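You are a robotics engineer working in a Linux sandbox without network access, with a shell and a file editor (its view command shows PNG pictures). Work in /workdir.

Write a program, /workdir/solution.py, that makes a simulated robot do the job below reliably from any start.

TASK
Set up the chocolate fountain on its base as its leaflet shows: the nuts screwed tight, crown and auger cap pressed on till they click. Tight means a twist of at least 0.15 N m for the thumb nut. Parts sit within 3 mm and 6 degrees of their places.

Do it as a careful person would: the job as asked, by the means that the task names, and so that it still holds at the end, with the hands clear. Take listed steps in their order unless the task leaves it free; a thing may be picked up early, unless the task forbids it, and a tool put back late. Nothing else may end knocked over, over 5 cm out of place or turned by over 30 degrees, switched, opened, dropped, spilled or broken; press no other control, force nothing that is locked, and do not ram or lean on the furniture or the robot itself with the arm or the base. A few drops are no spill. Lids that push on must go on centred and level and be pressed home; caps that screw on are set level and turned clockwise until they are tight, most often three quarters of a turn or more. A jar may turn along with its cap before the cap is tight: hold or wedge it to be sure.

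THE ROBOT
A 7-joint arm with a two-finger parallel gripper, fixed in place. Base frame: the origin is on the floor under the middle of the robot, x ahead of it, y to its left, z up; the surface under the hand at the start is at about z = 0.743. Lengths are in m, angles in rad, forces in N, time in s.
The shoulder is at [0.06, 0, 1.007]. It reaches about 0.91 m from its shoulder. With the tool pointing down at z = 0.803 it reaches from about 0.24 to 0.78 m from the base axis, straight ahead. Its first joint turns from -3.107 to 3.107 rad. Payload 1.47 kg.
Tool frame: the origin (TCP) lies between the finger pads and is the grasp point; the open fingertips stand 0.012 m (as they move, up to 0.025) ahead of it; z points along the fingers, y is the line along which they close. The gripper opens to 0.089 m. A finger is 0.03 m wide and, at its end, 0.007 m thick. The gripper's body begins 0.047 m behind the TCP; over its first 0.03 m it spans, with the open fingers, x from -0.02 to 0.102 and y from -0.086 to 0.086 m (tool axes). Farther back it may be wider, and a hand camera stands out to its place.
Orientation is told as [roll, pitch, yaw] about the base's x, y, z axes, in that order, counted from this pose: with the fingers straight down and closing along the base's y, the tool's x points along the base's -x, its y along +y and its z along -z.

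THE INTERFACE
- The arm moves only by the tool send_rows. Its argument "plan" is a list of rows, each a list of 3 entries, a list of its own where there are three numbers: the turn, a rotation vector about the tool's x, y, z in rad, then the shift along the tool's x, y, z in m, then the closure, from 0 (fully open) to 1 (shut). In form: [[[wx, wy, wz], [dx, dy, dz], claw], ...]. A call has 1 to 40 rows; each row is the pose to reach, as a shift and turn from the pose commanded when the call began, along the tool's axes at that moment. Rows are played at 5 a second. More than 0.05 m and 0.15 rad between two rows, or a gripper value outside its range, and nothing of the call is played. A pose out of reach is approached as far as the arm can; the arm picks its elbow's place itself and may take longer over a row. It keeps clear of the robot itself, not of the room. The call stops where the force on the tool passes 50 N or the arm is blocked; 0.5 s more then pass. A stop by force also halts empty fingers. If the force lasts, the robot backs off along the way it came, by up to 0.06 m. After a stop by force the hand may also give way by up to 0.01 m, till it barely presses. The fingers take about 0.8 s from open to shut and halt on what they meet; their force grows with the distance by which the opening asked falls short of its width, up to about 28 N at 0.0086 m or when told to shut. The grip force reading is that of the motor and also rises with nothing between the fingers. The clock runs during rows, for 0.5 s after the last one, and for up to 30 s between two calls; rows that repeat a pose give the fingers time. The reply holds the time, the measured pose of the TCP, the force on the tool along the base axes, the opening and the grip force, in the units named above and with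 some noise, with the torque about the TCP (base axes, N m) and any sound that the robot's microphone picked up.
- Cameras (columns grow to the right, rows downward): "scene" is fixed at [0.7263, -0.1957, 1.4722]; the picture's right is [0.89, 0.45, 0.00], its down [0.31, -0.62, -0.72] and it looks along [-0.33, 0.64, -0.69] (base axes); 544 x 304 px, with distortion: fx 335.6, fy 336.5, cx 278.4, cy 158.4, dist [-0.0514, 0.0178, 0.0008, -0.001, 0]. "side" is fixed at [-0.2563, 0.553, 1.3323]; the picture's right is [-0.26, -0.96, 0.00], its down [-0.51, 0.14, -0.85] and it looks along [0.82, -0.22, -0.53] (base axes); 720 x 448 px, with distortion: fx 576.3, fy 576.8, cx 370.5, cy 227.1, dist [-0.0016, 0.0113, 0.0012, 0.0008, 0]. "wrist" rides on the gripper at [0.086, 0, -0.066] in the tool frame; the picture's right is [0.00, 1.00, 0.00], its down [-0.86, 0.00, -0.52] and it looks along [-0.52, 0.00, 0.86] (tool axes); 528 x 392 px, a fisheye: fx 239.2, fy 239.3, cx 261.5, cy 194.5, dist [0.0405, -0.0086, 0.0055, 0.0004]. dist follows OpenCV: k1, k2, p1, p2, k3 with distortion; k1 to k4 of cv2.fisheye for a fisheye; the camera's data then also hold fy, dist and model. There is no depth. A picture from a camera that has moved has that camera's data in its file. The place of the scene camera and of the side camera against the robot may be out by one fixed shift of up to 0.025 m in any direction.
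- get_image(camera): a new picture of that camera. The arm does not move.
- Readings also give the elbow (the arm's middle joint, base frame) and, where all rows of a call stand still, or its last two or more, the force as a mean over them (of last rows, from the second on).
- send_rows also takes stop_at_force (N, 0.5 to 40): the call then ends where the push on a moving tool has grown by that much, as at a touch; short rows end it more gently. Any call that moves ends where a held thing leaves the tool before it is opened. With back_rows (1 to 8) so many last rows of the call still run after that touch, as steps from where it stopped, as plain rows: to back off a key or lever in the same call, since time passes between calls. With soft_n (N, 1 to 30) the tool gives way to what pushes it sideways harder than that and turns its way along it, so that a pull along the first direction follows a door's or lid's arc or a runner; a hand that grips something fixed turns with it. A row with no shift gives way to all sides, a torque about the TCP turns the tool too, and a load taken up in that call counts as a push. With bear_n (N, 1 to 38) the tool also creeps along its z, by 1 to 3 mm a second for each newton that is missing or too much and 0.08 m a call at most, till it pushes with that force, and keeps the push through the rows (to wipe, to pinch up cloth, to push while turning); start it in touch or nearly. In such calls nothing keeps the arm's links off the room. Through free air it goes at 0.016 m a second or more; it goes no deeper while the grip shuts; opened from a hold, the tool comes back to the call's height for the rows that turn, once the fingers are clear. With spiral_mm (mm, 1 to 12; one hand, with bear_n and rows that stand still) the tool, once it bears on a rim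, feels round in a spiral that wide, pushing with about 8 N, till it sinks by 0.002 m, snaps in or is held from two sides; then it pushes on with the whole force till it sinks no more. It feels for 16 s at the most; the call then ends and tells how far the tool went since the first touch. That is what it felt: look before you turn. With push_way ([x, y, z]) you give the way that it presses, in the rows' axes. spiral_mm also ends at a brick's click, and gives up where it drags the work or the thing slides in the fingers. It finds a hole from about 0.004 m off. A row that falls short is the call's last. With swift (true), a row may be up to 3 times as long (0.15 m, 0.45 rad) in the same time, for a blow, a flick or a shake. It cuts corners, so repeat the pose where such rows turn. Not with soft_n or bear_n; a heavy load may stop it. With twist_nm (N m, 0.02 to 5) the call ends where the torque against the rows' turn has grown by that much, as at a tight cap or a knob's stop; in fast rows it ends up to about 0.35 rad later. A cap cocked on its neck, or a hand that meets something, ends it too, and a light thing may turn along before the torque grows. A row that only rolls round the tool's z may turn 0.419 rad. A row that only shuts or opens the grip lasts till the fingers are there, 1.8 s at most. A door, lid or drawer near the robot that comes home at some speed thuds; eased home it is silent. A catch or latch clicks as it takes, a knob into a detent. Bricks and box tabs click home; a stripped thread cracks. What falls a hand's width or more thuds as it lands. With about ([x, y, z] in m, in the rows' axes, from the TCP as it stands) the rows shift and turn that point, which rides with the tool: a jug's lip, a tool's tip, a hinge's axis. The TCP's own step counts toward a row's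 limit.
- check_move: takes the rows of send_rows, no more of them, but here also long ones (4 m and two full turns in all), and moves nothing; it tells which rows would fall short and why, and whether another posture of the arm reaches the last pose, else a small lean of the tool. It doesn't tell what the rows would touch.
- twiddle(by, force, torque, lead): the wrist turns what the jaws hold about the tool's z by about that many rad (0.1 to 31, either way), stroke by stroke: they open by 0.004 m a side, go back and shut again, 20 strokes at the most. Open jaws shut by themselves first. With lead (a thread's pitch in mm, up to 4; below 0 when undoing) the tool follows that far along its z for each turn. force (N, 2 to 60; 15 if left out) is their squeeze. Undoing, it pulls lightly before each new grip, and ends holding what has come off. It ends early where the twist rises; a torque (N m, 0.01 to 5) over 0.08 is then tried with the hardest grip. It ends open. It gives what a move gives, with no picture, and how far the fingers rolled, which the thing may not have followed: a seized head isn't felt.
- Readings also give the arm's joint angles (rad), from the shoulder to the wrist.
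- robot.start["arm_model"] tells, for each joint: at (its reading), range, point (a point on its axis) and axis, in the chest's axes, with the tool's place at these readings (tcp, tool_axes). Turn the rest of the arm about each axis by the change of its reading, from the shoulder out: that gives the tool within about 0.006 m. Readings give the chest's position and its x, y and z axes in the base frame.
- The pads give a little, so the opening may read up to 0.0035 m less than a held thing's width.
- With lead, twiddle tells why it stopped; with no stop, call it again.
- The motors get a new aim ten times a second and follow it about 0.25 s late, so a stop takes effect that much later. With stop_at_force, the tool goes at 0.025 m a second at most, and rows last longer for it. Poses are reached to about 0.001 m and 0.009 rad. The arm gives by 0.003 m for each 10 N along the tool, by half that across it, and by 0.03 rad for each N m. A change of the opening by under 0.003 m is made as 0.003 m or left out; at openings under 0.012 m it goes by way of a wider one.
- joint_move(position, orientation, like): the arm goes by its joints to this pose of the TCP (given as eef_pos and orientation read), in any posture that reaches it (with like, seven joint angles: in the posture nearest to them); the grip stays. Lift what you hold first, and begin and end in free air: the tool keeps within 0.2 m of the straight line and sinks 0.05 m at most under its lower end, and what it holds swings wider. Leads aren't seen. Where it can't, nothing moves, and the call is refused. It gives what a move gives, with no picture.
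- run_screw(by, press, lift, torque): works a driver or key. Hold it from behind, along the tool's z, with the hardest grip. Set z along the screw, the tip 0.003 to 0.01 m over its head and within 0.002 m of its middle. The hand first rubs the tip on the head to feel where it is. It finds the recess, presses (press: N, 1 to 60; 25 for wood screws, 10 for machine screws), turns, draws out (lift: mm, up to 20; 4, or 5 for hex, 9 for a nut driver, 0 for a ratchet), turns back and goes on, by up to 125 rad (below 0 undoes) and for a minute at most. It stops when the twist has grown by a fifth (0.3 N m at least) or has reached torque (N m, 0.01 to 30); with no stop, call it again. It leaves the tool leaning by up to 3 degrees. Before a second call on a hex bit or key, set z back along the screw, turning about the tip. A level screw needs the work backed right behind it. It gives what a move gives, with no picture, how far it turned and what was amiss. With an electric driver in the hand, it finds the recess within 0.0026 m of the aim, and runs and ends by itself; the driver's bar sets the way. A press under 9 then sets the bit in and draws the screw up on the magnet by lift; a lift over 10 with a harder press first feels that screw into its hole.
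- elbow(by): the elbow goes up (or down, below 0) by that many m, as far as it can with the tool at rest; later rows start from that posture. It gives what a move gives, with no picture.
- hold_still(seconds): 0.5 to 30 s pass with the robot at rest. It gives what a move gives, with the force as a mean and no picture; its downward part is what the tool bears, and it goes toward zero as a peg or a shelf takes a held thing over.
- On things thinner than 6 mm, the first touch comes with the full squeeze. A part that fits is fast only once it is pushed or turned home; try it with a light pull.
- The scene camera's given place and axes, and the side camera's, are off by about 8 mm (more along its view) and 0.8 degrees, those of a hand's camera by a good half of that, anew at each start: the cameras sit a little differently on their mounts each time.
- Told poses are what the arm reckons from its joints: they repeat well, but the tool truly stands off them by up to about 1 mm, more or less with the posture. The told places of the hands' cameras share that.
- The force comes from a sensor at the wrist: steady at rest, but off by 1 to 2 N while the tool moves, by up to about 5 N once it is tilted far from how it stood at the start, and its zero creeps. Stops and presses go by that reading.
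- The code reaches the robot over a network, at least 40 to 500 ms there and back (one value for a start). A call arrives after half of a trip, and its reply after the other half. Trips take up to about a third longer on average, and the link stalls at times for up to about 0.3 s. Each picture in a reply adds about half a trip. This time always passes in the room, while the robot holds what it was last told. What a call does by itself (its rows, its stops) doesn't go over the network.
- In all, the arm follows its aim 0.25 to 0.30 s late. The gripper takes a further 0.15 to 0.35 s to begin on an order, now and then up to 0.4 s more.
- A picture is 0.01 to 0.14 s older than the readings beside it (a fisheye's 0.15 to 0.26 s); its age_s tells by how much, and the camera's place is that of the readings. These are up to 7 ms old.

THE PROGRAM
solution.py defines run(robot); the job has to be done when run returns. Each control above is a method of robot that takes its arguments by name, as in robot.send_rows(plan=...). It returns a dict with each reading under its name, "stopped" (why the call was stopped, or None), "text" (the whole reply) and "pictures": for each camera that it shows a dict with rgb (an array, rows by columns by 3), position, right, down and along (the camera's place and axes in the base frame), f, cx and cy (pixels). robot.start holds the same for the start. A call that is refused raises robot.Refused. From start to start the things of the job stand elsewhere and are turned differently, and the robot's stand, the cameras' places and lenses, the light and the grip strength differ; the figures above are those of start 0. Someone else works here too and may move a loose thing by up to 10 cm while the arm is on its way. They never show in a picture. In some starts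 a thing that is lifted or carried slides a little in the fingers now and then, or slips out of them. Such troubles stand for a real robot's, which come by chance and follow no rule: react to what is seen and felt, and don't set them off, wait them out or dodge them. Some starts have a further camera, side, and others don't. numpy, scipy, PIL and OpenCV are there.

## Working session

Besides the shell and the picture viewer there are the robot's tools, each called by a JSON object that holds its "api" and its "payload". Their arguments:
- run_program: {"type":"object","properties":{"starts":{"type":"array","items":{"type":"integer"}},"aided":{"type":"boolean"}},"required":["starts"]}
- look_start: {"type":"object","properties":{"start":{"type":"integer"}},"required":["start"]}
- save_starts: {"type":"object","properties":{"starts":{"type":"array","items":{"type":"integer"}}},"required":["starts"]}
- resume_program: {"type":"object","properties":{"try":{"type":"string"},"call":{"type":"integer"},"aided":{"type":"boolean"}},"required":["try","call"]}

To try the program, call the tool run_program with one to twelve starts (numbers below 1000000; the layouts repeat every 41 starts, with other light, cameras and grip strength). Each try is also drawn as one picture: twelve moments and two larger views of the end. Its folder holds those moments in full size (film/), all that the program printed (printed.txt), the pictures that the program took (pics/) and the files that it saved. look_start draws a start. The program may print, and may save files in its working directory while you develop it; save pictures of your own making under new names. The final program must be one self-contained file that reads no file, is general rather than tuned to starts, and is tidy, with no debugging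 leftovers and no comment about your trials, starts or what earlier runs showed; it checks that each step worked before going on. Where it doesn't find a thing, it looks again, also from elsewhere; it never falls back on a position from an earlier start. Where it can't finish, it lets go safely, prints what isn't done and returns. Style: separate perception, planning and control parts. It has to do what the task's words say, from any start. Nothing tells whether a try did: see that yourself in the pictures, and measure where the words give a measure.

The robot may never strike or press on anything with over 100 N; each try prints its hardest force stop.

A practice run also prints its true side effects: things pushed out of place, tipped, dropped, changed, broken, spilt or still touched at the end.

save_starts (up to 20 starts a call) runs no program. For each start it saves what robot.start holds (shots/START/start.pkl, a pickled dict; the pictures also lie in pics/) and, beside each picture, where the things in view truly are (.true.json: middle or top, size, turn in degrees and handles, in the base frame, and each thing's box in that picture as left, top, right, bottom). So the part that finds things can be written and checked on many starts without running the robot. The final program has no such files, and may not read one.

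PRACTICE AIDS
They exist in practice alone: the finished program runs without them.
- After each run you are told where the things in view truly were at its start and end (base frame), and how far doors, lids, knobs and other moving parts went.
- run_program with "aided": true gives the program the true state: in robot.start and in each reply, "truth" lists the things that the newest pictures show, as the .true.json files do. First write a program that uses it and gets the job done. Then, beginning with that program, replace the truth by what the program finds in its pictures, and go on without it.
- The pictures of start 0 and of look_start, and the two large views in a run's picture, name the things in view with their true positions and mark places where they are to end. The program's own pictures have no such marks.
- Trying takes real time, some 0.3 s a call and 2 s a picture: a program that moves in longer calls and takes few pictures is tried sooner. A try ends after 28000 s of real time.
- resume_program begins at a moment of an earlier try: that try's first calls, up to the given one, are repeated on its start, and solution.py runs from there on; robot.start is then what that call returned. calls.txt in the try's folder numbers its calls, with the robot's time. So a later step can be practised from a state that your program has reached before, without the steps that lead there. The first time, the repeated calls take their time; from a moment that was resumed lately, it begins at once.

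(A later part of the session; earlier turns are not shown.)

{"api": "run_program", "payload": {"starts": [20,24,7,10,11,14,16,9,12,13,21,28], "aided": true}}

```text
start 20: the program ran to its end; ended at 1419 s after 660 calls; force stops 0; side effects: none; picture: runs/027_start20/film.png
truly, at the start (base frame, m): fountain base middle [0.552, -0.095, 0.791], turned -92.0 degrees; shaft seal middle [0.39, -0.002, 0.748], turned 112.0 degrees; fountain auger middle [0.47, 0.033, 0.824], turned -90.0 degrees; fountain tower middle [0.648, 0.129, 0.821], turned -81.0 degrees; crumb screen middle [0.365, 0.111, 0.755], turned -90.0 degrees; largest tier middle [0.594, -0.327, 0.756], turned -83.0 degrees; large tier middle [0.353, -0.343, 0.756], turned -90.0 degrees; small tier middle [0.457, -0.269, 0.756], turned -90.0 degrees; smallest tier middle [0.491, 0.104, 0.756], turned 88.0 degrees; thumb nut middle [0.411, -0.194, 0.751], turned -74.0 degrees; thumb nut middle [0.274, -0.163, 0.75], turned -107.0 degrees; thumb nut middle [0.384, -0.067, 0.751], turned 103.0 degrees; fountain crown middle [0.346, -0.142, 0.754], turned -3.0 degrees; auger cap middle [0.441, -0.364, 0.757], turned -100.0 degrees
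truly, at the end (base frame, m): fountain base middle [0.552, -0.095, 0.791], turned -92.0 degrees; shaft seal middle [0.552, -0.095, 0.82], turned 58.0 degrees; fountain auger middle [0.552, -0.095, 0.906], turned -2.0 degrees; fountain tower middle [0.563, -0.095, 0.894], turned -93.0 degrees; crumb screen middle [0.552, -0.095, 0.827], turned 8.0 degrees; largest tier middle [0.552, -0.095, 0.865], turned -5.0 degrees; large tier middle [0.552, -0.094, 0.894], turned -53.0 degrees; small tier middle [0.551, -0.095, 0.921], turned -62.0 degrees; smallest tier middle [0.551, -0.095, 0.947], turned 152.0 degrees; thumb nut middle [0.601, -0.097, 0.827], turned 35.0 degrees; thumb nut middle [0.529, -0.051, 0.827], turned -30.0 degrees; thumb nut middle [0.526, -0.136, 0.827], turned -130.0 degrees; fountain crown middle [0.552, -0.095, 0.975], turned 144.0 degrees; auger cap middle [0.552, -0.095, 0.986], turned 66.0 degrees; chocolate fountain leaflet middle [0.859, -0.103, 0.873], turned -90.0 degrees
Once more: the thumb nut is no longer where it was.
time 1418.9 calls 660 views 94

start 24: the program ran to its end; ended at 1783 s after 807 calls; force stops 0; side effects: none; picture: runs/027_start24/film.png
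truly, at the start (base frame, m): fountain base middle [0.606, 0.384, 0.791], turned -45.0 degrees; shaft seal middle [0.407, 0.46, 0.748], turned -25.0 degrees; fountain auger middle [0.451, 0.426, 0.824], turned -45.0 degrees; fountain tower middle [0.472, 0.548, 0.822], turned -70.0 degrees; crumb screen middle [0.315, 0.376, 0.755], turned 29.0 degrees; largest tier middle [0.833, 0.287, 0.756], turned 136.0 degrees; large tier middle [0.583, 0.09, 0.756], turned -38.0 degrees; small tier middle [0.723, 0.161, 0.756], turned -150.0 degrees; smallest tier middle [0.558, 0.223, 0.756], turned -41.0 degrees; thumb nut middle [0.516, 0.162, 0.751], turned -65.0 degrees; thumb nut middle [0.433, 0.174, 0.75], turned 38.0 degrees; thumb nut middle [0.483, 0.127, 0.75], turned -130.0 degrees; fountain crown middle [0.414, 0.268, 0.754], turned 86.0 degrees; auger cap middle [0.655, 0.232, 0.757], turned -9.0 degrees
truly, at the end (base frame, m): fountain base middle [0.6, 0.398, 0.791], turned -52.0 degrees; shaft seal middle [0.6, 0.397, 0.82], turned 5.0 degrees; fountain auger middle [0.6, 0.398, 0.906], turned 40.0 degrees; fountain tower middle [0.61, 0.405, 0.894], turned -52.0 degrees; crumb screen middle [0.6, 0.399, 0.827], turned 149.0 degrees; largest tier middle [0.6, 0.398, 0.865], turned -166.0 degrees; large tier middle [0.6, 0.398, 0.894], turned 30.0 degrees; small tier middle [0.601, 0.398, 0.921], turned -123.0 degrees; smallest tier middle [0.601, 0.398, 0.947], turned 167.0 degrees; thumb nut middle [0.639, 0.428, 0.827], turned 83.0 degrees; thumb nut middle [0.555, 0.416, 0.827], turned 142.0 degrees; thumb nut middle [0.607, 0.349, 0.827], turned 89.0 degrees; fountain crown middle [0.601, 0.398, 0.975], turned -46.0 degrees; auger cap middle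 [0.601, 0.398, 0.986], turned -102.0 degrees; chocolate fountain leaflet middle [0.838, 0.597, 0.873], turned -43.0 degrees
Once more: the crown did not click.
Once more: the crown did not click.
time 1782.8 calls 807 views 91

start 7: the program ran to its end; ended at 1526 s after 689 calls; force stops 0; side effects: none; picture: runs/027_start7/film.png
truly, at the start (base frame, m): fountain base middle [0.55, -0.107, 0.791], turned -90.0 degrees; shaft seal middle [0.327, -0.094, 0.748], turned -83.0 degrees; fountain auger middle [0.47, 0.033, 0.824], turned -90.0 degrees; fountain tower middle [0.627, 0.07, 0.822], turned -101.0 degrees; crumb screen middle [0.354, 0.107, 0.755], turned -89.0 degrees; largest tier middle [0.638, -0.314, 0.756], turned -7.0 degrees; large tier middle [0.353, -0.343, 0.756], turned -90.0 degrees; small tier middle [0.488, -0.281, 0.756], turned -160.0 degrees; smallest tier middle [0.356, -0.191, 0.756], turned 10.0 degrees; thumb nut middle [0.427, -0.193, 0.751], turned 62.0 degrees; thumb nut middle [0.468, -0.367, 0.751], turned -59.0 degrees; thumb nut middle [0.462, 0.092, 0.751], turned -126.0 degrees; fountain crown middle [0.394, -0.082, 0.754], turned -83.0 degrees; auger cap middle [0.286, -0.258, 0.757], turned -96.0 degrees
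truly, at the end (base frame, m): fountain base middle [0.55, -0.107, 0.791], turned -90.0 degrees; shaft seal middle [0.55, -0.107, 0.82], turned -72.0 degrees; fountain auger middle [0.549, -0.107, 0.906], turned 2.0 degrees; fountain tower middle [0.561, -0.107, 0.894], turned -90.0 degrees; crumb screen middle [0.55, -0.107, 0.827], turned 12.0 degrees; largest tier middle [0.549, -0.107, 0.865], turned -177.0 degrees; large tier middle [0.549, -0.107, 0.894], turned -170.0 degrees; small tier middle [0.549, -0.107, 0.921], turned -39.0 degrees; smallest tier middle [0.549, -0.107, 0.947], turned 140.0 degrees; thumb nut middle [0.525, -0.065, 0.827], turned -89.0 degrees; thumb nut middle [0.599, -0.106, 0.827], turned 76.0 degrees; thumb nut middle [0.525, -0.149, 0.827], turned -24.0 degrees; fountain crown middle [0.549, -0.107, 0.975], turned 78.0 degrees; auger cap middle [0.549, -0.107, 0.986], turned 175.0 degrees; chocolate fountain leaflet middle [0.861, -0.112, 0.873], turned -90.0 degrees
Once more: the fingers did not close well on the thumb nut.
Once more: the thumb nut is not seen square between the fingers.
Once more: the auger cap did not click.
time 1526.1 calls 689 views 92

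start 10: the program ran to its end; ended at 1546 s after 752 calls; force stops 0; side effects: none; picture: runs/027_start10/film.png
truly, at the start (base frame, m): fountain base middle [0.648, 0.349, 0.791], turned -44.0 degrees; shaft seal middle [0.408, 0.476, 0.748], turned 67.0 degrees; fountain auger middle [0.486, 0.391, 0.824], turned -45.0 degrees; fountain tower middle [0.535, 0.562, 0.822], turned -79.0 degrees; crumb screen middle [0.329, 0.346, 0.755], turned -67.0 degrees; largest tier middle [0.827, 0.232, 0.756], turned 1.0 degrees; large tier middle [0.669, 0.042, 0.756], turned -45.0 degrees; small tier middle [0.69, 0.168, 0.756], turned -45.0 degrees; smallest tier middle [0.569, 0.216, 0.756], turned -45.0 degrees; thumb nut middle [0.541, 0.064, 0.75], turned -131.0 degrees; thumb nut middle [0.586, 0.466, 0.751], turned -153.0 degrees; thumb nut middle [0.503, 0.447, 0.751], turned 30.0 degrees; fountain crown middle [0.487, 0.286, 0.754], turned -56.0 degrees; auger cap middle [0.521, 0.14, 0.757], turned -15.0 degrees
truly, at the end (base frame, m): fountain base middle [0.642, 0.368, 0.791], turned -40.0 degrees; shaft seal middle [0.642, 0.368, 0.82], turned 178.0 degrees; fountain auger middle [0.642, 0.368, 0.906], turned 50.0 degrees; fountain tower middle [0.65, 0.377, 0.894], turned -41.0 degrees; crumb screen middle [0.643, 0.368, 0.827], turned 52.0 degrees; largest tier middle [0.643, 0.368, 0.865], turned 50.0 degrees; large tier middle [0.643, 0.369, 0.894], turned 4.0 degrees; small tier middle [0.642, 0.368, 0.921], turned 164.0 degrees; smallest tier middle [0.642, 0.368, 0.947], turned -126.0 degrees; thumb nut middle [0.594, 0.377, 0.827], turned -24.0 degrees; thumb nut middle [0.674, 0.405, 0.827], turned -84.0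 degrees; fountain crown middle [0.642, 0.368, 0.975], turned 14.0 degrees; auger cap middle [0.642, 0.368, 0.986], turned 134.0 degrees; chocolate fountain leaflet middle [0.876, 0.502, 0.873], turned -49.0 degrees
time 1546.1 calls 752 views 85

start 11: the program ran to its end; ended at 1704 s after 806 calls; force stops 0; side effects: none; picture: runs/027_start11/film.png
truly, at the start (base frame, m): fountain base middle [0.677, 0.313, 0.791], turned -45.0 degrees; shaft seal middle [0.404, 0.471, 0.746], turned 102.0 degrees; fountain auger middle [0.521, 0.356, 0.824], turned -45.0 degrees; fountain tower middle [0.564, 0.508, 0.822], turned -112.0 degrees; crumb screen middle [0.401, 0.327, 0.755], turned -45.0 degrees; largest tier middle [0.845, 0.218, 0.756], turned 40.0 degrees; large tier middle [0.704, -0.027, 0.756], turned 50.0 degrees; small tier middle [0.746, 0.133, 0.756], turned -43.0 degrees; smallest tier middle [0.622, 0.159, 0.756], turned -49.0 degrees; thumb nut middle [0.561, 0.375, 0.751], turned 56.0 degrees; thumb nut middle [0.656, 0.074, 0.751], turned -161.0 degrees; thumb nut middle [0.611, 0.05, 0.751], turned -84.0 degrees; fountain crown middle [0.515, 0.206, 0.754], turned -58.0 degrees; auger cap middle [0.806, 0.076, 0.757], turned -21.0 degrees
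truly, at the end (base frame, m): fountain base middle [0.651, 0.308, 0.791], turned -41.0 degrees; shaft seal middle [0.652, 0.308, 0.82], turned -16.0 degrees; fountain auger middle [0.652, 0.308, 0.906], turned 49.0 degrees; fountain tower middle [0.655, 0.297, 0.894], turned -161.0 degrees; crumb screen middle [0.651, 0.308, 0.827], turned 73.0 degrees; largest tier middle [0.651, 0.308, 0.865], turned 88.0 degrees; large tier middle [0.651, 0.308, 0.894], turned -113.0 degrees; small tier middle [0.651, 0.308, 0.921], turned 175.0 degrees; smallest tier middle [0.651, 0.308, 0.947], turned 179.0 degrees; thumb nut middle [0.683, 0.345, 0.827], turned 68.0 degrees; thumb nut middle [0.667, 0.261, 0.827], turned -147.0 degrees; thumb nut middle [0.603, 0.317, 0.827], turned -172.0 degrees; fountain crown middle [0.652, 0.308, 0.975], turned -130.0 degrees; auger cap middle [0.652, 0.308, 0.986], turned -38.0 degrees; chocolate fountain leaflet middle [0.914, 0.441, 0.873], turned -47.0 degrees
Once more: the auger cap did not click.
time 1704.2 calls 806 views 96

start 14: the program ran to its end; ended at 2734 s after 1326 calls; force stops 0; side effects: none; picture: runs/027_start14/film.png
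truly, at the start (base frame, m): fountain base middle [0.535, 0.455, 0.791], turned -45.0 degrees; shaft seal middle [0.283, 0.604, 0.748], turned 111.0 degrees; fountain auger middle [0.38, 0.497, 0.824], turned -45.0 degrees; fountain tower middle [0.427, 0.611, 0.822], turned 96.0 degrees; crumb screen middle [0.253, 0.451, 0.755], turned -118.0 degrees; largest tier middle [0.774, 0.352, 0.756], turned 43.0 degrees; large tier middle [0.557, 0.193, 0.756], turned -52.0 degrees; small tier middle [0.663, 0.268, 0.756], turned -121.0 degrees; smallest tier middle [0.452, 0.278, 0.756], turned -44.0 degrees; thumb nut middle [0.332, 0.283, 0.751], turned 119.0 degrees; thumb nut middle [0.419, 0.184, 0.748], turned 33.0 degrees; thumb nut middle [0.37, 0.236, 0.75], turned -116.0 degrees; fountain crown middle [0.38, 0.388, 0.754], turned -52.0 degrees; auger cap middle [0.407, 0.325, 0.757], turned 137.0 degrees
truly, at the end (base frame, m): fountain base middle [0.552, 0.439, 0.791], turned -47.0 degrees; shaft seal middle [0.552, 0.439, 0.82], turned -180.0 degrees; fountain auger middle [0.553, 0.439, 0.906], turned -44.0 degrees; fountain tower middle [0.542, 0.443, 0.894], turned 73.0 degrees; crumb screen middle [0.552, 0.44, 0.827], turned -13.0 degrees; largest tier middle [0.553, 0.44, 0.865], turned -64.0 degrees; large tier middle [0.553, 0.44, 0.894], turned -70.0 degrees; small tier middle [0.553, 0.439, 0.921], turned -109.0 degrees; smallest tier middle [0.552, 0.439, 0.947], turned -133.0 degrees; thumb nut middle [0.505, 0.453, 0.827], turned 112.0 degrees; thumb nut middle [0.588, 0.473, 0.827], turned -88.0 degrees; thumb nut middle [0.564, 0.391, 0.827], turned 111.0 degrees; fountain crown middle [0.553, 0.439, 0.976], turned 49.0 degrees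; auger cap middle [0.407, 0.325, 0.757], turned 137.0 degrees; chocolate fountain leaflet middle [0.731, 0.697, 0.873], turned -47.0 degrees
Once more: the fingers did not close well on the shaft seal.
Once more: the shaft seal does not sit right.
Once more: the thumb nut does not go down.
Once more: the crown did not click.
Once more: the crown did not click.
Once more: the crown did not click.
Once more: the crown did not click.
Once more: the crown did not click.
Once more: the crown did not click.
Once more: the crown did not click.
Once more: the crown did not click.
Once more: the crown did not click.
Once more: the crown did not click.
Stopped: the crown did not click. Not done: crown, auger cap.
time 2733.8 calls 1326 views 144

start 16: the program ran to its end; ended at 2138 s after 969 calls; force stops 0; side effects: none; picture: runs/027_start16/film.png
truly, at the start (base frame, m): fountain base middle [0.645, 0.35, 0.791], turned -43.0 degrees; shaft seal middle [0.457, 0.23, 0.748], turned 134.0 degrees; fountain auger middle [0.486, 0.391, 0.824], turned -45.0 degrees; fountain tower middle [0.503, 0.49, 0.822], turned -41.0 degrees; crumb screen middle [0.354, 0.368, 0.755], turned -42.0 degrees; largest tier middle [0.819, 0.203, 0.756], turned -45.0 degrees; large tier middle [0.669, 0.042, 0.756], turned -45.0 degrees; small tier middle [0.69, 0.168, 0.756], turned -45.0 degrees; smallest tier middle [0.583, 0.196, 0.756], turned -45.0 degrees; thumb nut middle [0.552, 0.051, 0.749], turned -79.0 degrees; thumb nut middle [0.725, 0.249, 0.751], turned -123.0 degrees; thumb nut middle [0.409, 0.261, 0.751], turned 135.0 degrees; fountain crown middle [0.485, 0.29, 0.754], turned 65.0 degrees; auger cap middle [0.743, 0.097, 0.757], turned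 -4.0 degrees
truly, at the end (base frame, m): fountain base middle [0.64, 0.346, 0.791], turned -44.0 degrees; shaft seal middle [0.64, 0.346, 0.82], turned 5.0 degrees; fountain auger middle [0.64, 0.346, 0.906], turned 53.0 degrees; fountain tower middle [0.629, 0.349, 0.894], turned 75.0 degrees; crumb screen middle [0.639, 0.346, 0.827], turned 67.0 degrees; largest tier middle [0.641, 0.346, 0.865], turned -162.0 degrees; large tier middle [0.641, 0.346, 0.894], turned -1.0 degrees; small tier middle [0.641, 0.346, 0.921], turned 169.0 degrees; smallest tier middle [0.64, 0.346, 0.947], turned -171.0 degrees; thumb nut middle [0.674, 0.381, 0.827], turned -65.0 degrees; thumb nut middle [0.653, 0.299, 0.827], turned -111.0 degrees; fountain crown middle [0.64, 0.346, 0.975], turned 138.0 degrees; auger cap middle [0.64, 0.346, 0.986], turned -163.0 degrees; chocolate fountain leaflet middle [0.784, 0.582, 0.873], turned -36.0 degrees
Once more: the tower is no longer where it was.
Once more: the largest tier does not go down.
Once more: the auger cap does not go down.
Once more: the auger cap does not go down.
time 2138.0 calls 969 views 108

start 9: the program ran to its end; ended at 1342 s after 615 calls; force stops 0; side effects: none; picture: runs/027_start9/film.png
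truly, at the start (base frame, m): fountain base middle [0.55, -0.207, 0.791], turned -90.0 degrees; shaft seal middle [0.402, -0.09, 0.748], turned 164.0 degrees; fountain auger middle [0.47, -0.067, 0.824], turned -90.0 degrees; fountain tower middle [0.546, 0.034, 0.822], turned 5.0 degrees; crumb screen middle [0.365, 0.011, 0.755], turned -90.0 degrees; largest tier middle [0.574, -0.421, 0.756], turned -89.0 degrees; large tier middle [0.323, -0.417, 0.756], turned -159.0 degrees; small tier middle [0.454, -0.378, 0.756], turned -87.0 degrees; smallest tier middle [0.355, -0.263, 0.756], turned -100.0 degrees; thumb nut middle [0.531, -0.057, 0.751], turned -109.0 degrees; thumb nut middle [0.357, -0.096, 0.751], turned -74.0 degrees; thumb nut middle [0.277, -0.233, 0.749], turned -88.0 degrees; fountain crown middle [0.379, -0.172, 0.754], turned -103.0 degrees; auger cap middle [0.465, -0.479, 0.757], turned 116.0 degrees
truly, at the end (base frame, m): fountain base middle [0.55, -0.207, 0.791], turned -90.0 degrees; shaft seal middle [0.55, -0.207, 0.82], turned -145.0 degrees; fountain auger middle [0.55, -0.206, 0.906], turned -1.0 degrees; fountain tower middle [0.544, -0.217, 0.894], turned 150.0 degrees; crumb screen middle [0.55, -0.206, 0.827], turned 31.0 degrees; largest tier middle [0.551, -0.206, 0.865], turned -40.0 degrees; large tier middle [0.551, -0.206, 0.894], turned 121.0 degrees; small tier middle [0.55, -0.207, 0.921], turned 52.0 degrees; smallest tier middle [0.55, -0.206, 0.947], turned -81.0 degrees; thumb nut middle [0.525, -0.164, 0.827], turned -117.0 degrees; thumb nut middle [0.525, -0.249, 0.827], turned 68.0 degrees; thumb nut middle [0.599, -0.207, 0.827], turned -95.0 degrees; fountain crown middle [0.55, -0.206, 0.975],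 turned -175.0 degrees; auger cap middle [0.55, -0.206, 0.986], turned 26.0 degrees; chocolate fountain leaflet middle [0.834, -0.242, 0.873], turned -100.0 degrees
time 1341.8 calls 615 views 76

start 12: the program ran to its end; ended at 2087 s after 921 calls; force stops 1, the hardest at 50 N; side effects: none; picture: runs/027_start12/film.png
truly, at the start (base frame, m): fountain base middle [0.606, 0.384, 0.791], turned -45.0 degrees; shaft seal middle [0.376, 0.292, 0.748], turned -30.0 degrees; fountain auger middle [0.451, 0.426, 0.824], turned -45.0 degrees; fountain tower middle [0.509, 0.6, 0.822], turned 57.0 degrees; crumb screen middle [0.298, 0.406, 0.755], turned 102.0 degrees; largest tier middle [0.777, 0.285, 0.756], turned -158.0 degrees; large tier middle [0.608, 0.074, 0.756], turned -141.0 degrees; small tier middle [0.673, 0.181, 0.756], turned -48.0 degrees; smallest tier middle [0.534, 0.217, 0.756], turned -51.0 degrees; thumb nut middle [0.501, 0.278, 0.751], turned 42.0 degrees; thumb nut middle [0.467, 0.192, 0.751], turned -47.0 degrees; thumb nut middle [0.506, 0.471, 0.751], turned -101.0 degrees; fountain crown middle [0.441, 0.32, 0.754], turned 65.0 degrees; auger cap middle [0.485, 0.144, 0.757], turned 16.0 degrees; lantern cell middle [0.72, -0.013, 0.774], turned -45.0 degrees
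truly, at the end (base frame, m): fountain base middle [0.605, 0.4, 0.791], turned -53.0 degrees; shaft seal middle [0.605, 0.4, 0.82], turned -85.0 degrees; fountain auger middle [0.606, 0.4, 0.906], turned 37.0 degrees; fountain tower middle [0.595, 0.405, 0.894], turned 67.0 degrees; crumb screen middle [0.606, 0.401, 0.827], turned -152.0 degrees; largest tier middle [0.606, 0.4, 0.865], turned 79.0 degrees; large tier middle [0.42, 0.264, 0.758], turned 163.0 degrees; small tier middle [0.673, 0.181, 0.756], turned -48.0 degrees; smallest tier middle [0.534, 0.217, 0.756], turned -51.0 degrees; thumb nut middle [0.645, 0.429, 0.827], turned -175.0 degrees; thumb nut middle [0.56, 0.419, 0.827], turned -12.0 degrees; thumb nut middle [0.611, 0.351, 0.827], turned -39.0 degrees; fountain crown middle [0.442, 0.327, 0.754], turned 66.0 degrees; auger cap middle [0.485, 0.144, 0.757], turned 16.0 degrees; lantern cell middle [0.72, -0.013, 0.774], turned -45.0 degrees; lantern cell middle [0.768, 0.035, 0.774], turned -45.0 degrees
Once more: the thumb nut is no longer where it was.
Once more: the large tier left the fingers.
Once more: the fingers met something on their way to the large tier.
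Once more: the fingers met something on their way to the large tier.
Once more: the fingers met something on their way to the large tier.
Once more: the fingers met something on their way to the large tier.
Once more: the fingers met something on their way to the large tier.
Once more: the fingers met something on their way to the large tier.
Once more: the fingers met something on their way to the large tier.
Once more: the fingers met something on their way to the large tier.
Once more: the fingers met something on their way to the large tier.
Stopped: the fingers met something on their way to the large tier. Not done: large tier, small tier, smallest tier, crown, auger cap.
time 2086.8 calls 921 views 158

start 13: the program ran to its end; ended at 1384 s after 603 calls; force stops 0; side effects: none; picture: runs/027_start13/film.png
truly, at the start (base frame, m): fountain base middle [0.5, 0.349, 0.791], turned -45.0 degrees; shaft seal middle [0.424, 0.453, 0.748], turned 104.0 degrees; fountain auger middle [0.344, 0.391, 0.824], turned -45.0 degrees; fountain tower middle [0.314, 0.496, 0.822], turned 156.0 degrees; crumb screen middle [0.215, 0.372, 0.755], turned -45.0 degrees; largest tier middle [0.703, 0.266, 0.756], turned -63.0 degrees; large tier middle [0.528, 0.042, 0.756], turned -45.0 degrees; small tier middle [0.579, 0.185, 0.756], turned -44.0 degrees; smallest tier middle [0.405, 0.212, 0.756], turned 145.0 degrees; thumb nut middle [0.319, 0.239, 0.751], turned -142.0 degrees; thumb nut middle [0.611, 0.105, 0.751], turned -147.0 degrees; thumb nut middle [0.379, 0.425, 0.751], turned 28.0 degrees; fountain crown middle [0.354, 0.294, 0.754], turned 129.0 degrees; auger cap middle [0.483, 0.163, 0.757], turned -115.0 degrees
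truly, at the end (base frame, m): fountain base middle [0.497, 0.339, 0.791], turned -46.0 degrees; fountain auger middle [0.497, 0.339, 0.906], turned 133.0 degrees; fountain tower middle [0.506, 0.347, 0.894], turned -47.0 degrees; crumb screen middle [0.497, 0.339, 0.827], turned 30.0 degrees; largest tier middle [0.497, 0.339, 0.865], turned 149.0 degrees; large tier middle [0.497, 0.339, 0.894], turned -142.0 degrees; small tier middle [0.497, 0.338, 0.921], turned 109.0 degrees; smallest tier middle [0.497, 0.339, 0.947], turned -52.0 degrees; thumb nut middle [0.45, 0.352, 0.827], turned -67.0 degrees; thumb nut middle [0.509, 0.291, 0.827], turned 108.0 degrees; thumb nut middle [0.532, 0.373, 0.827], turned -116.0 degrees; fountain crown middle [0.497, 0.338, 0.975], turned -167.0 degrees; auger cap middle [0.497, 0.338, 0.986], turned 140.0 degrees; chocolate fountain leaflet middle [0.735, 0.559, 0.873], turned -45.0 degrees
time 1384.1 calls 603 views 78

start 21: the program ran to its end; ended at 1553 s after 657 calls; force stops 0; side effects: none; picture: runs/027_start21/film.png
truly, at the start (base frame, m): fountain base middle [0.608, -0.054, 0.791], turned -174.0 degrees; shaft seal middle [0.314, 0.013, 0.748], turned -151.0 degrees; fountain auger middle [0.47, 0.033, 0.824], turned -90.0 degrees; fountain tower middle [0.553, 0.133, 0.822], turned -163.0 degrees; crumb screen middle [0.359, 0.113, 0.755], turned -90.0 degrees; largest tier middle [0.603, -0.283, 0.756], turned 103.0 degrees; large tier middle [0.353, -0.343, 0.756], turned -90.0 degrees; small tier middle [0.457, -0.269, 0.756], turned -90.0 degrees; smallest tier middle [0.44, -0.158, 0.756], turned -84.0 degrees; thumb nut middle [0.372, 0.01, 0.751], turned 124.0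 degrees; thumb nut middle [0.287, -0.254, 0.751], turned -88.0 degrees; thumb nut middle [0.328, -0.083, 0.751], turned -117.0 degrees; fountain crown middle [0.446, -0.039, 0.754], turned -107.0 degrees; auger cap middle [0.353, -0.253, 0.757], turned 51.0 degrees; lantern cell middle [0.418, -0.468, 0.774], turned -90.0 degrees; lantern cell middle [0.35, -0.468, 0.774], turned -90.0 degrees
truly, at the end (base frame, m): fountain base middle [0.608, -0.053, 0.791], turned -174.0 degrees; shaft seal middle [0.608, -0.053, 0.82], turned 123.0 degrees; fountain auger middle [0.608, -0.053, 0.906], turned 6.0 degrees; fountain tower middle [0.597, -0.048, 0.894], turned 66.0 degrees; crumb screen middle [0.609, -0.053, 0.827], turned 2.0 degrees; largest tier middle [0.608, -0.053, 0.865], turned 135.0 degrees; large tier middle [0.609, -0.053, 0.894], turned -35.0 degrees; small tier middle [0.608, -0.053, 0.921], turned -177.0 degrees; smallest tier middle [0.609, -0.053, 0.947], turned 52.0 degrees; thumb nut middle [0.563, -0.034, 0.827], turned 150.0 degrees; thumb nut middle [0.647, -0.024, 0.827], turned -67.0 degrees; thumb nut middle [0.613, -0.102, 0.827], turned 80.0 degrees; fountain crown middle [0.608, -0.053, 0.975], turned 110.0 degrees; auger cap middle [0.608, -0.053, 0.986], turned -143.0 degrees; chocolate fountain leaflet middle [0.851, -0.09, 0.873], turned -87.0 degrees
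time 1552.9 calls 657 views 82

start 28: the program ran to its end; ended at 1169 s after 459 calls; force stops 0; side effects: none; picture: runs/027_start28/film.png
truly, at the start (base frame, m): fountain base middle [0.55, -0.107, 0.791], turned -90.0 degrees; shaft seal middle [0.575, 0.039, 0.748], turned -111.0 degrees; fountain auger middle [0.47, 0.033, 0.824], turned -90.0 degrees; fountain tower middle [0.58, 0.147, 0.822], turned 40.0 degrees; crumb screen middle [0.364, 0.108, 0.755], turned -94.0 degrees; largest tier middle [0.606, -0.303, 0.756], turned 44.0 degrees; large tier middle [0.353, -0.343, 0.756], turned -90.0 degrees; small tier middle [0.457, -0.269, 0.756], turned -90.0 degrees; smallest tier middle [0.393, -0.167, 0.756], turned -74.0 degrees; thumb nut middle [0.278, -0.046, 0.75], turned 136.0 degrees; thumb nut middle [0.293, -0.167, 0.751], turned -64.0 degrees; thumb nut middle [0.422, -0.088, 0.751], turned 174.0 degrees; fountain crown middle [0.346, -0.036, 0.754], turned -9.0 degrees; auger cap middle [0.419, -0.007, 0.757], turned 127.0 degrees; lantern cell middle [0.35, -0.468, 0.774], turned -90.0 degrees; lantern cell middle [0.418, -0.468, 0.774], turned -90.0 degrees
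truly, at the end (base frame, m): fountain base middle [0.55, -0.107, 0.791], turned -90.0 degrees; fountain auger middle [0.47, 0.033, 0.824], turned -90.0 degrees; fountain tower middle [0.533, 0.115, 0.822], turned 39.0 degrees; crumb screen middle [0.364, 0.108, 0.755], turned -94.0 degrees; largest tier middle [0.606, -0.303, 0.756], turned 44.0 degrees; large tier middle [0.353, -0.343, 0.756], turned -90.0 degrees; small tier middle [0.457, -0.269, 0.756], turned -90.0 degrees; smallest tier middle [0.393, -0.167, 0.756], turned -74.0 degrees; thumb nut middle [0.278, -0.046, 0.75], turned 136.0 degrees; thumb nut middle [0.293, -0.167, 0.751], turned -64.0 degrees; thumb nut middle [0.422, -0.088, 0.751], turned 174.0 degrees; fountain crown middle [0.346, -0.036, 0.754], turned -9.0 degrees; auger cap middle [0.419, -0.007, 0.757], turned 127.0 degrees; lantern cell middle [0.35, -0.468, 0.774], turned -90.0 degrees; lantern cell middle [0.418, -0.468, 0.774], turned -90.0 degrees; lantern cell middle [0.35, -0.536, 0.774], turned -90.0 degrees
Once more: the shaft seal is no longer where it was.
Once more: the hand cannot get at the shaft seal.
Once more: the hand cannot get at the shaft seal.
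Once more: the hand cannot get at the shaft seal.
Once more: the hand cannot get at the shaft seal.
Once more: the hand cannot get at the shaft seal.
Once more: the hand cannot get at the shaft seal.
Once more: the hand cannot get at the shaft seal.
Once more: the hand cannot get at the shaft seal.
Once more: the hand cannot get at the shaft seal.
Stopped: the hand cannot get at the shaft seal. Not done: shaft seal, auger, tower, thumb nut, thumb nut, thumb nut, crumb screen, largest tier, large tier, small tier, smallest tier, crown, auger cap.
time 1168.7 calls 459 views 111
```

```bash
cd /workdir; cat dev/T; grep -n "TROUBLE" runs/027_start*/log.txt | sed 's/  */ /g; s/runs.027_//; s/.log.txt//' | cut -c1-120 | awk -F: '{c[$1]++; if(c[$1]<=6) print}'
```

```text
#!/bin/bash
# T run n start... : n lines before each trouble
r=$1; n=$2; shift; shift
for s in "$@"; do echo "== $s"; grep -vE '^ *[0-9]+ +[0-9.]+ +(\. |view|[<>] (travel|recover|lower_to|lift_clear|refind)|< (bring|release|pick)|> (survey|sits|fit_next))' /workdir/runs/${r}_start$s/log.txt | sed 's/  */ /g; s/ cpu[0-9]*//; s/<[a-z ]*\[[^>]*> -> //; s/ [0-9.]* \([=<>T]\)/ \1/' | grep -B$n TROUBLE | grep -v '^--' | cut -c1-${W:-130}; done 2>&1 | head -${H:-90}
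start11:1271: 766 1638.7 TROUBLE click_on the auger cap did not click
start12:388: 229 474.9 TROUBLE pick the thumb nut is no longer where it was
start12:940: 578 1335.8 TROUBLE travel the large tier left the fingers
start12:1022: 615 1415.9 TROUBLE pick the fingers met something on their way to the large tier
start12:1078: 642 1475.8 TROUBLE pick the fingers met something on their way to the large tier
start12:1169: 690 1584.1 TROUBLE pick the fingers met something on their way to the large tier
start12:1224: 716 1640.0 TROUBLE pick the fingers met something on their way to the large tier
start14:53: 28 82.2 TROUBLE pick the fingers did not close well on the shaft seal
start14:224: 124 317.2 TROUBLE fit_next the shaft seal does not sit right
start14:828: 503 1180.8 TROUBLE lower_to the thumb nut does not go down
start14:838: 506 1183.7 TROUBLE travel there is no free way
start14:1437: 875 1983.2 TROUBLE click_on the crown did not click
start14:1504: 920 2057.4 TROUBLE click_on the crown did not click
start16:197: 108 225.7 TROUBLE pick the tower is no longer where it was
start16:972: 626 1513.9 TROUBLE lower_to the largest tier does not go down
start16:1364: 838 1912.6 TROUBLE lower_to the auger cap does not go down
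start16:1442: 892 1998.7 TROUBLE lower_to the auger cap does not go down
start20:361: 206 450.6 TROUBLE pick the thumb nut is no longer where it was
start24:1103: 669 1561.5 TROUBLE click_on the crown did not click
start24:1173: 717 1637.4 TROUBLE click_on the crown did not click
start28:47: 27 65.9 TROUBLE pick the shaft seal is no longer where it was
start28:126: 71 152.6 TROUBLE pick the hand cannot get at the shaft seal
start28:168: 92 211.8 TROUBLE pick the hand cannot get at the shaft seal
start28:249: 138 322.0 TROUBLE pick the hand cannot get at the shaft seal
start28:328: 182 436.1 TROUBLE pick the hand cannot get at the shaft seal
start28:408: 227 554.0 TROUBLE pick the hand cannot get at the shaft seal
start7:384: 227 482.5 TROUBLE pick the fingers did not close well on the thumb nut
start7:449: 262 561.0 TROUBLE pick the thumb nut is not seen square between the fingers
start7:1164: 664 1480.5 TROUBLE click_on the auger cap did not click
```

```bash
cd /workdir; f=runs/027_start14/log.txt; n=$(grep -n "> click_on" $f | head -1 | cut -d: -f1); sed -n "$((n-14)),$((n+62))p" $f | sed 's/  */ /g; s/q \[[^]]*\]//' | cut -c1-190
```

```text
 835 1926.0 . send 3 [ 550.7 437.5 1027.5] F [ 0.5 0.2 -1.6] T0.00 h-138.1 w 55.2 g 27  e1.27
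 836 1927.3 . hold 0 [ 550.7 437.5 1027.5] F [ 0.5 0.3 -1.6] T0.01 h-138.1 w 55.2 g 28  e1.27
 837 1927.3 view 102
 837 1927.3 = fit_held <crown [552.3 439. 992.8] t0.1 s0.57> -> <crown [552.4 439.1 992.8] t0.3 s0.58> 0.5782
 837 1927.3 = fit_fountain <base [552.3 438.9 815.3] t0.0 y41.9 s0.62> -> <base [551.5 439.2 815.1] t0.0 y41.9 s0.62> 0.5809
 838 1929.3 . send 3 [ 549.7 438.2 1027.1] F [ 0.4 0.2 -1.6] T0.02 h-138.3 w 55.2 g 28  e1.27
 838 1929.3 < bring cpu0
 838 1929.3 > lower_to seat[551.5 439.2 964.1] -0.0020 0.0060 [0.0]
 839 1932.8 . send 13 {'stop_at_force': 4.0} [ 550.3 437.6 1000.1] F [ 2. -0.9 1.3] T0.02 h-138.4 w 55.2 g 28  e1.27
 839 1932.8 < lower_to h 1.4 cpu0
 839 1932.8 > release
 840 1934.3 . send 1 [549.9 437.7 997.4] F [ 0.2 0.1 -1.3] T0.01 h-138.4 w 65.6 g 0  e1.27
 841 1935.7 . send 3 [ 549.5 437.7 1027. ] F [ 0.2 0.1 -1.4] T0.01 h-138.4 w 65.6 g 0  e1.27
 841 1935.7 < release <crown [551.8 439.2 965.4] t0.2 s0.58> cpu0
 841 1935.7 > click_on <crown [551.8 439.2 965.4] t0.2 s0.58> seat[551.5 439.2 964.1] 0.0160 0.0100
 842 1937.1 . hold 0 [ 549.5 437.7 1027. ] F [ 0.3 0.1 -1.2] T0.01 h-138.4 w 65.6 g 0  e1.27
 843 1937.1 view 103
 843 1937.1 = fit_fountain <base [551.5 439.2 815.1] t0.0 y41.9 s0.62> -> <base [551.4 439.3 815. ] t0.0 y41.9 s0.62> 0.3879
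 843 1937.1 > press [0.5514, 0.4393, 0.98] 0.0100 42 
 843 1937.1 > travel P[ 549.7 437.9 1014.8]h40/5 0.0100
 844 1941.0 . send 7 [ 550.2 438. 1014.4] F [ 0.2 0.1 -1.4] T0.01 h-140.1 w 10.0 g 0  e1.22
 844 1941.0 < travel cpu0
 845 1943.7 . send 13 {'stop_at_force': 4.0} [ 550.8 437.5 1003.2] F [ 1.2 0.5 -0.5] T0.01 h-140.1 w 10.0 g 0  e1.22 stopped in row 10: the force on the tool changed by as much as was asked;
 846 1945.0 . send 2 [ 550.7 438. 1003.2] F [ 1.1 -0.8 0.6] T0.01 h-140.1 w 10.0 g 0  e1.22
 847 1946.2 . send 2 [ 550.7 438. 1003.2] F [ 0.9 -0.6 3.5] T0.00 h-140.1 w 10.0 g 0  e1.22
 848 1947.4 . send 2 [ 550.8 438. 1003.1] F [ 0.6 -0.8 4.6] T0.01 h-140.1 w 10.0 g 0  e1.22
 849 1948.7 . send 2 [ 550.7 438. 1003.1] F [ 0.4 -0.1 6.6] T0.00 h-140.0 w 10.0 g 0  e1.22
 850 1949.9 . send 2 [ 550.8 438.1 1003.1] F [ 0.2 -0.3 7.8] T0.00 h-140.0 w 10.0 g 0  e1.22
 851 1951.1 . send 2 [ 550.9 438.1 1003. ] F [-0.2 -0.8 10. ] T0.00 h-140.0 w 10.0 g 0  e1.22
 852 1952.3 . send 2 [ 550.8 438.1 1003. ] F [ 0.6 -0.5 11. ] T0.01 h-140.0 w 10.0 g 0  e1.22
 853 1953.7 . send 2 [ 550.9 438.1 1002.7] F [-0.8 -1.4 12. ] T0.00 h-140.0 w 10.0 g 0  e1.22
 854 1954.9 . send 2 [ 550.8 437.9 1002.2] F [ 0.4 0.1 13.9] T0.02 h-140.0 w 10.0 g 0  e1.22
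 855 1956.1 . send 2 [ 550.9 437.9 1002.1] F [-1.3 -0.7 15.5] T0.00 h-139.9 w 10.0 g 0  e1.22
 856 1957.4 . send 2 [ 550.8 437.8 1002.1] F [ 0.3 0. 16.2] T0.01 h-139.9 w 10.0 g 0  e1.22
 857 1958.7 . send 2 [ 550.8 437.8 1002. ] F [-0.2 -0.3 18.4] T0.00 h-139.9 w 10.0 g 0  e1.22
 858 1960.0 . send 2 [ 550.8 437.8 1002. ] F [-0.5 -0.5 19.6] T0.01 h-139.9 w 10.0 g 0  e1.22
 859 1961.3 . send 2 [ 550.8 437.7 1002. ] F [-1. -1. 21.8] T0.00 h-139.9 w 10.0 g 0  e1.22
 860 1962.6 . send 2 [ 550.8 437.7 1002. ] F [-1.3 -1.2 23. ] T-0.01 h-139.9 w 10.0 g 0  e1.22
 861 1963.8 . send 2 [ 550.6 437.7 1002. ] F [-0.4 -1.1 24.6] T0.00 h-140.0 w 10.0 g 0  e1.22
 862 1965.1 . send 2 [ 550.6 437.7 1002. ] F [-0.4 -1.2 25.7] T0.01 h-140.0 w 10.0 g 0  e1.22
 863 1966.3 . send 2 [ 550.6 437.6 1002.1] F [-0.4 -0.1 27.7] T0.00 h-139.9 w 10.0 g 0  e1.22
 864 1967.6 . send 2 [ 550.5 437.6 1002.1] F [ 1.5 1. 28.7] T0.01 h-139.9 w 10.4 g 0  e1.22
 865 1968.8 . send 2 [ 550.5 437.6 1002.1] F [-0.9 -0.5 31. ] T-0.01 h-139.9 w 10.0 g 0  e1.22
 866 1970.1 . send 2 [ 550.5 437.6 1002.1] F [-1.4 -0.8 32.3] T0.00 h-139.9 w 10.4 g 0  e1.22
 867 1971.3 . send 2 [ 550.4 437.6 1002.1] F [ 0.1 -0.1 34.4] T0.00 h-139.9 w 10.4 g 0  e1.23
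 868 1972.6 . send 2 [ 550.4 437.6 1002.1] F [-0.2 -0.4 35.4] T0.00 h-139.9 w 10.4 g 0  e1.23
 869 1973.8 . send 2 [ 550.4 437.6 1002.1] F [-0.8 -1.1 37.7] T0.00 h-139.9 w 10.4 g 0  e1.23
 870 1975.0 . send 2 [ 550.3 437.6 1002.1] F [-0.1 -0.9 39.6] T0.01 h-139.9 w 10.4 g 1  e1.23
 871 1976.3 . send 2 [ 550.1 437.5 1002.3] F [ 0. 0.1 40.5] T-0.01 h-139.9 w 10.4 g 1  e1.23
 872 1978.1 . send 2 [ 550.4 437.9 1003.6] F [ 0. -0.9 2.4] T0.00 h-139.9 w 10.0 g 0  e1.23 stopped in row 2: the arm was blocked (hand on something outside); the commanded pose is n
 873 1979.8 . send 4 [ 550.6 438.3 1009.2] F [ 0.5 0.1 -1.3] T0.02 h-139.9 w 10.0 g 0  e1.23
 873 1979.8 < press False cpu0
 874 1981.3 . send 3 [ 551. 437.9 1034.3] F [ 0.4 0.1 -1.2] T0.01 h-139.9 w 10.0 g 0  e1.23
 875 1983.2 . send 1 [ 550.9 438. 1034.4] F [ 0.4 -0.1 -1.3] T0.01 h-139.9 w 69.6 g 0  e1.23
 875 1983.2 TROUBLE click_on the crown did not click
 875 1983.2 > recover
 876 1984.6 . send 1 [ 550.9 438. 1034.3] F [ 0.5 0. -1.3] T0.01 h-139.9 w 75.6 g 0  e1.23
 877 1986.7 . send 6 [ 550.7 437.9 1095. ] F [ 0.4 -0.1 -1.4] T0.00 h-139.9 w 75.6 g 0  e1.20
 877 1986.7 > refind_fountain
 877 1986.7 > travel P[ 406.9 447.4 1013.7]h-3/41 0.0888
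 878 1991.3 . send 16 [ 407.3 447.5 1011.5] F [ 0.7 0. -1.3] T0.00 h176.7 w 88.4 g 0  e1.29
 879 1992.7 . send 3 [ 407.1 447.8 1013.4] F [ 0.5 0. -1.5] T0.00 h176.7 w 88.4 g 0  e1.29
 879 1992.7 < travel cpu0
 880 1994.1 . hold 0 [ 407.1 447.8 1013.4] F [ 0.6 0. -1.5] T0.01 h176.7 w 88.4 g 0  e1.29
 881 1994.1 view 104
 881 1994.1 > travel P[ 543.3 294.8 1013.7]h87/41 0.0888
 882 2000.0 . send 22 [ 543.3 294.3 1013.6] F [ 0.3 0.1 -1.3] T0.05 h-93.4 w 88.4 g 0  e1.29
 882 2000.0 < travel cpu0
 883 2001.3 . hold 0 [ 543.4 294.2 1013.4] F [ 0.4 0.1 -1.3] T0.05 h-93.4 w 88.4 g 0  e1.29
 884 2001.3 view 105
 884 2001.3 = fit_fountain <base [551.4 439.3 815. ] t0.0 y41.9 s0.62> -> <base [551.5 439.2 814.6] t0.0 y41.9 s0.62> 0.5200
 884 2001.3 = fit_fountain <base [551.3 438.5 815. ] t0.0 y41.9 s0.62> -> <base [551.5 439.2 814.6] t0.0 y41.9 s0.62> 0.5203
 884 2001.3 < refind_fountain cpu3
 884 2001.3 > sits <crown [551.4 439.3 964. ] t0.0 s0.58> seat[551.5 439.2 963.6]
 885 2005.5 . hold 0 [ 543.4 294.2 1013.4] F [ 0.2 0.1 -1.2] T0.04 h-93.4 w 88.4 g 0  e1.29
 886 2005.5 view 106
 886 2005.5 = fit_fountain <base [551.5 439.2 814.6] t0.0 y41.9 s0.62> -> <base [551.4 438.5 814.3] t0.0 y41.9 s0.62> 0.4533
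```

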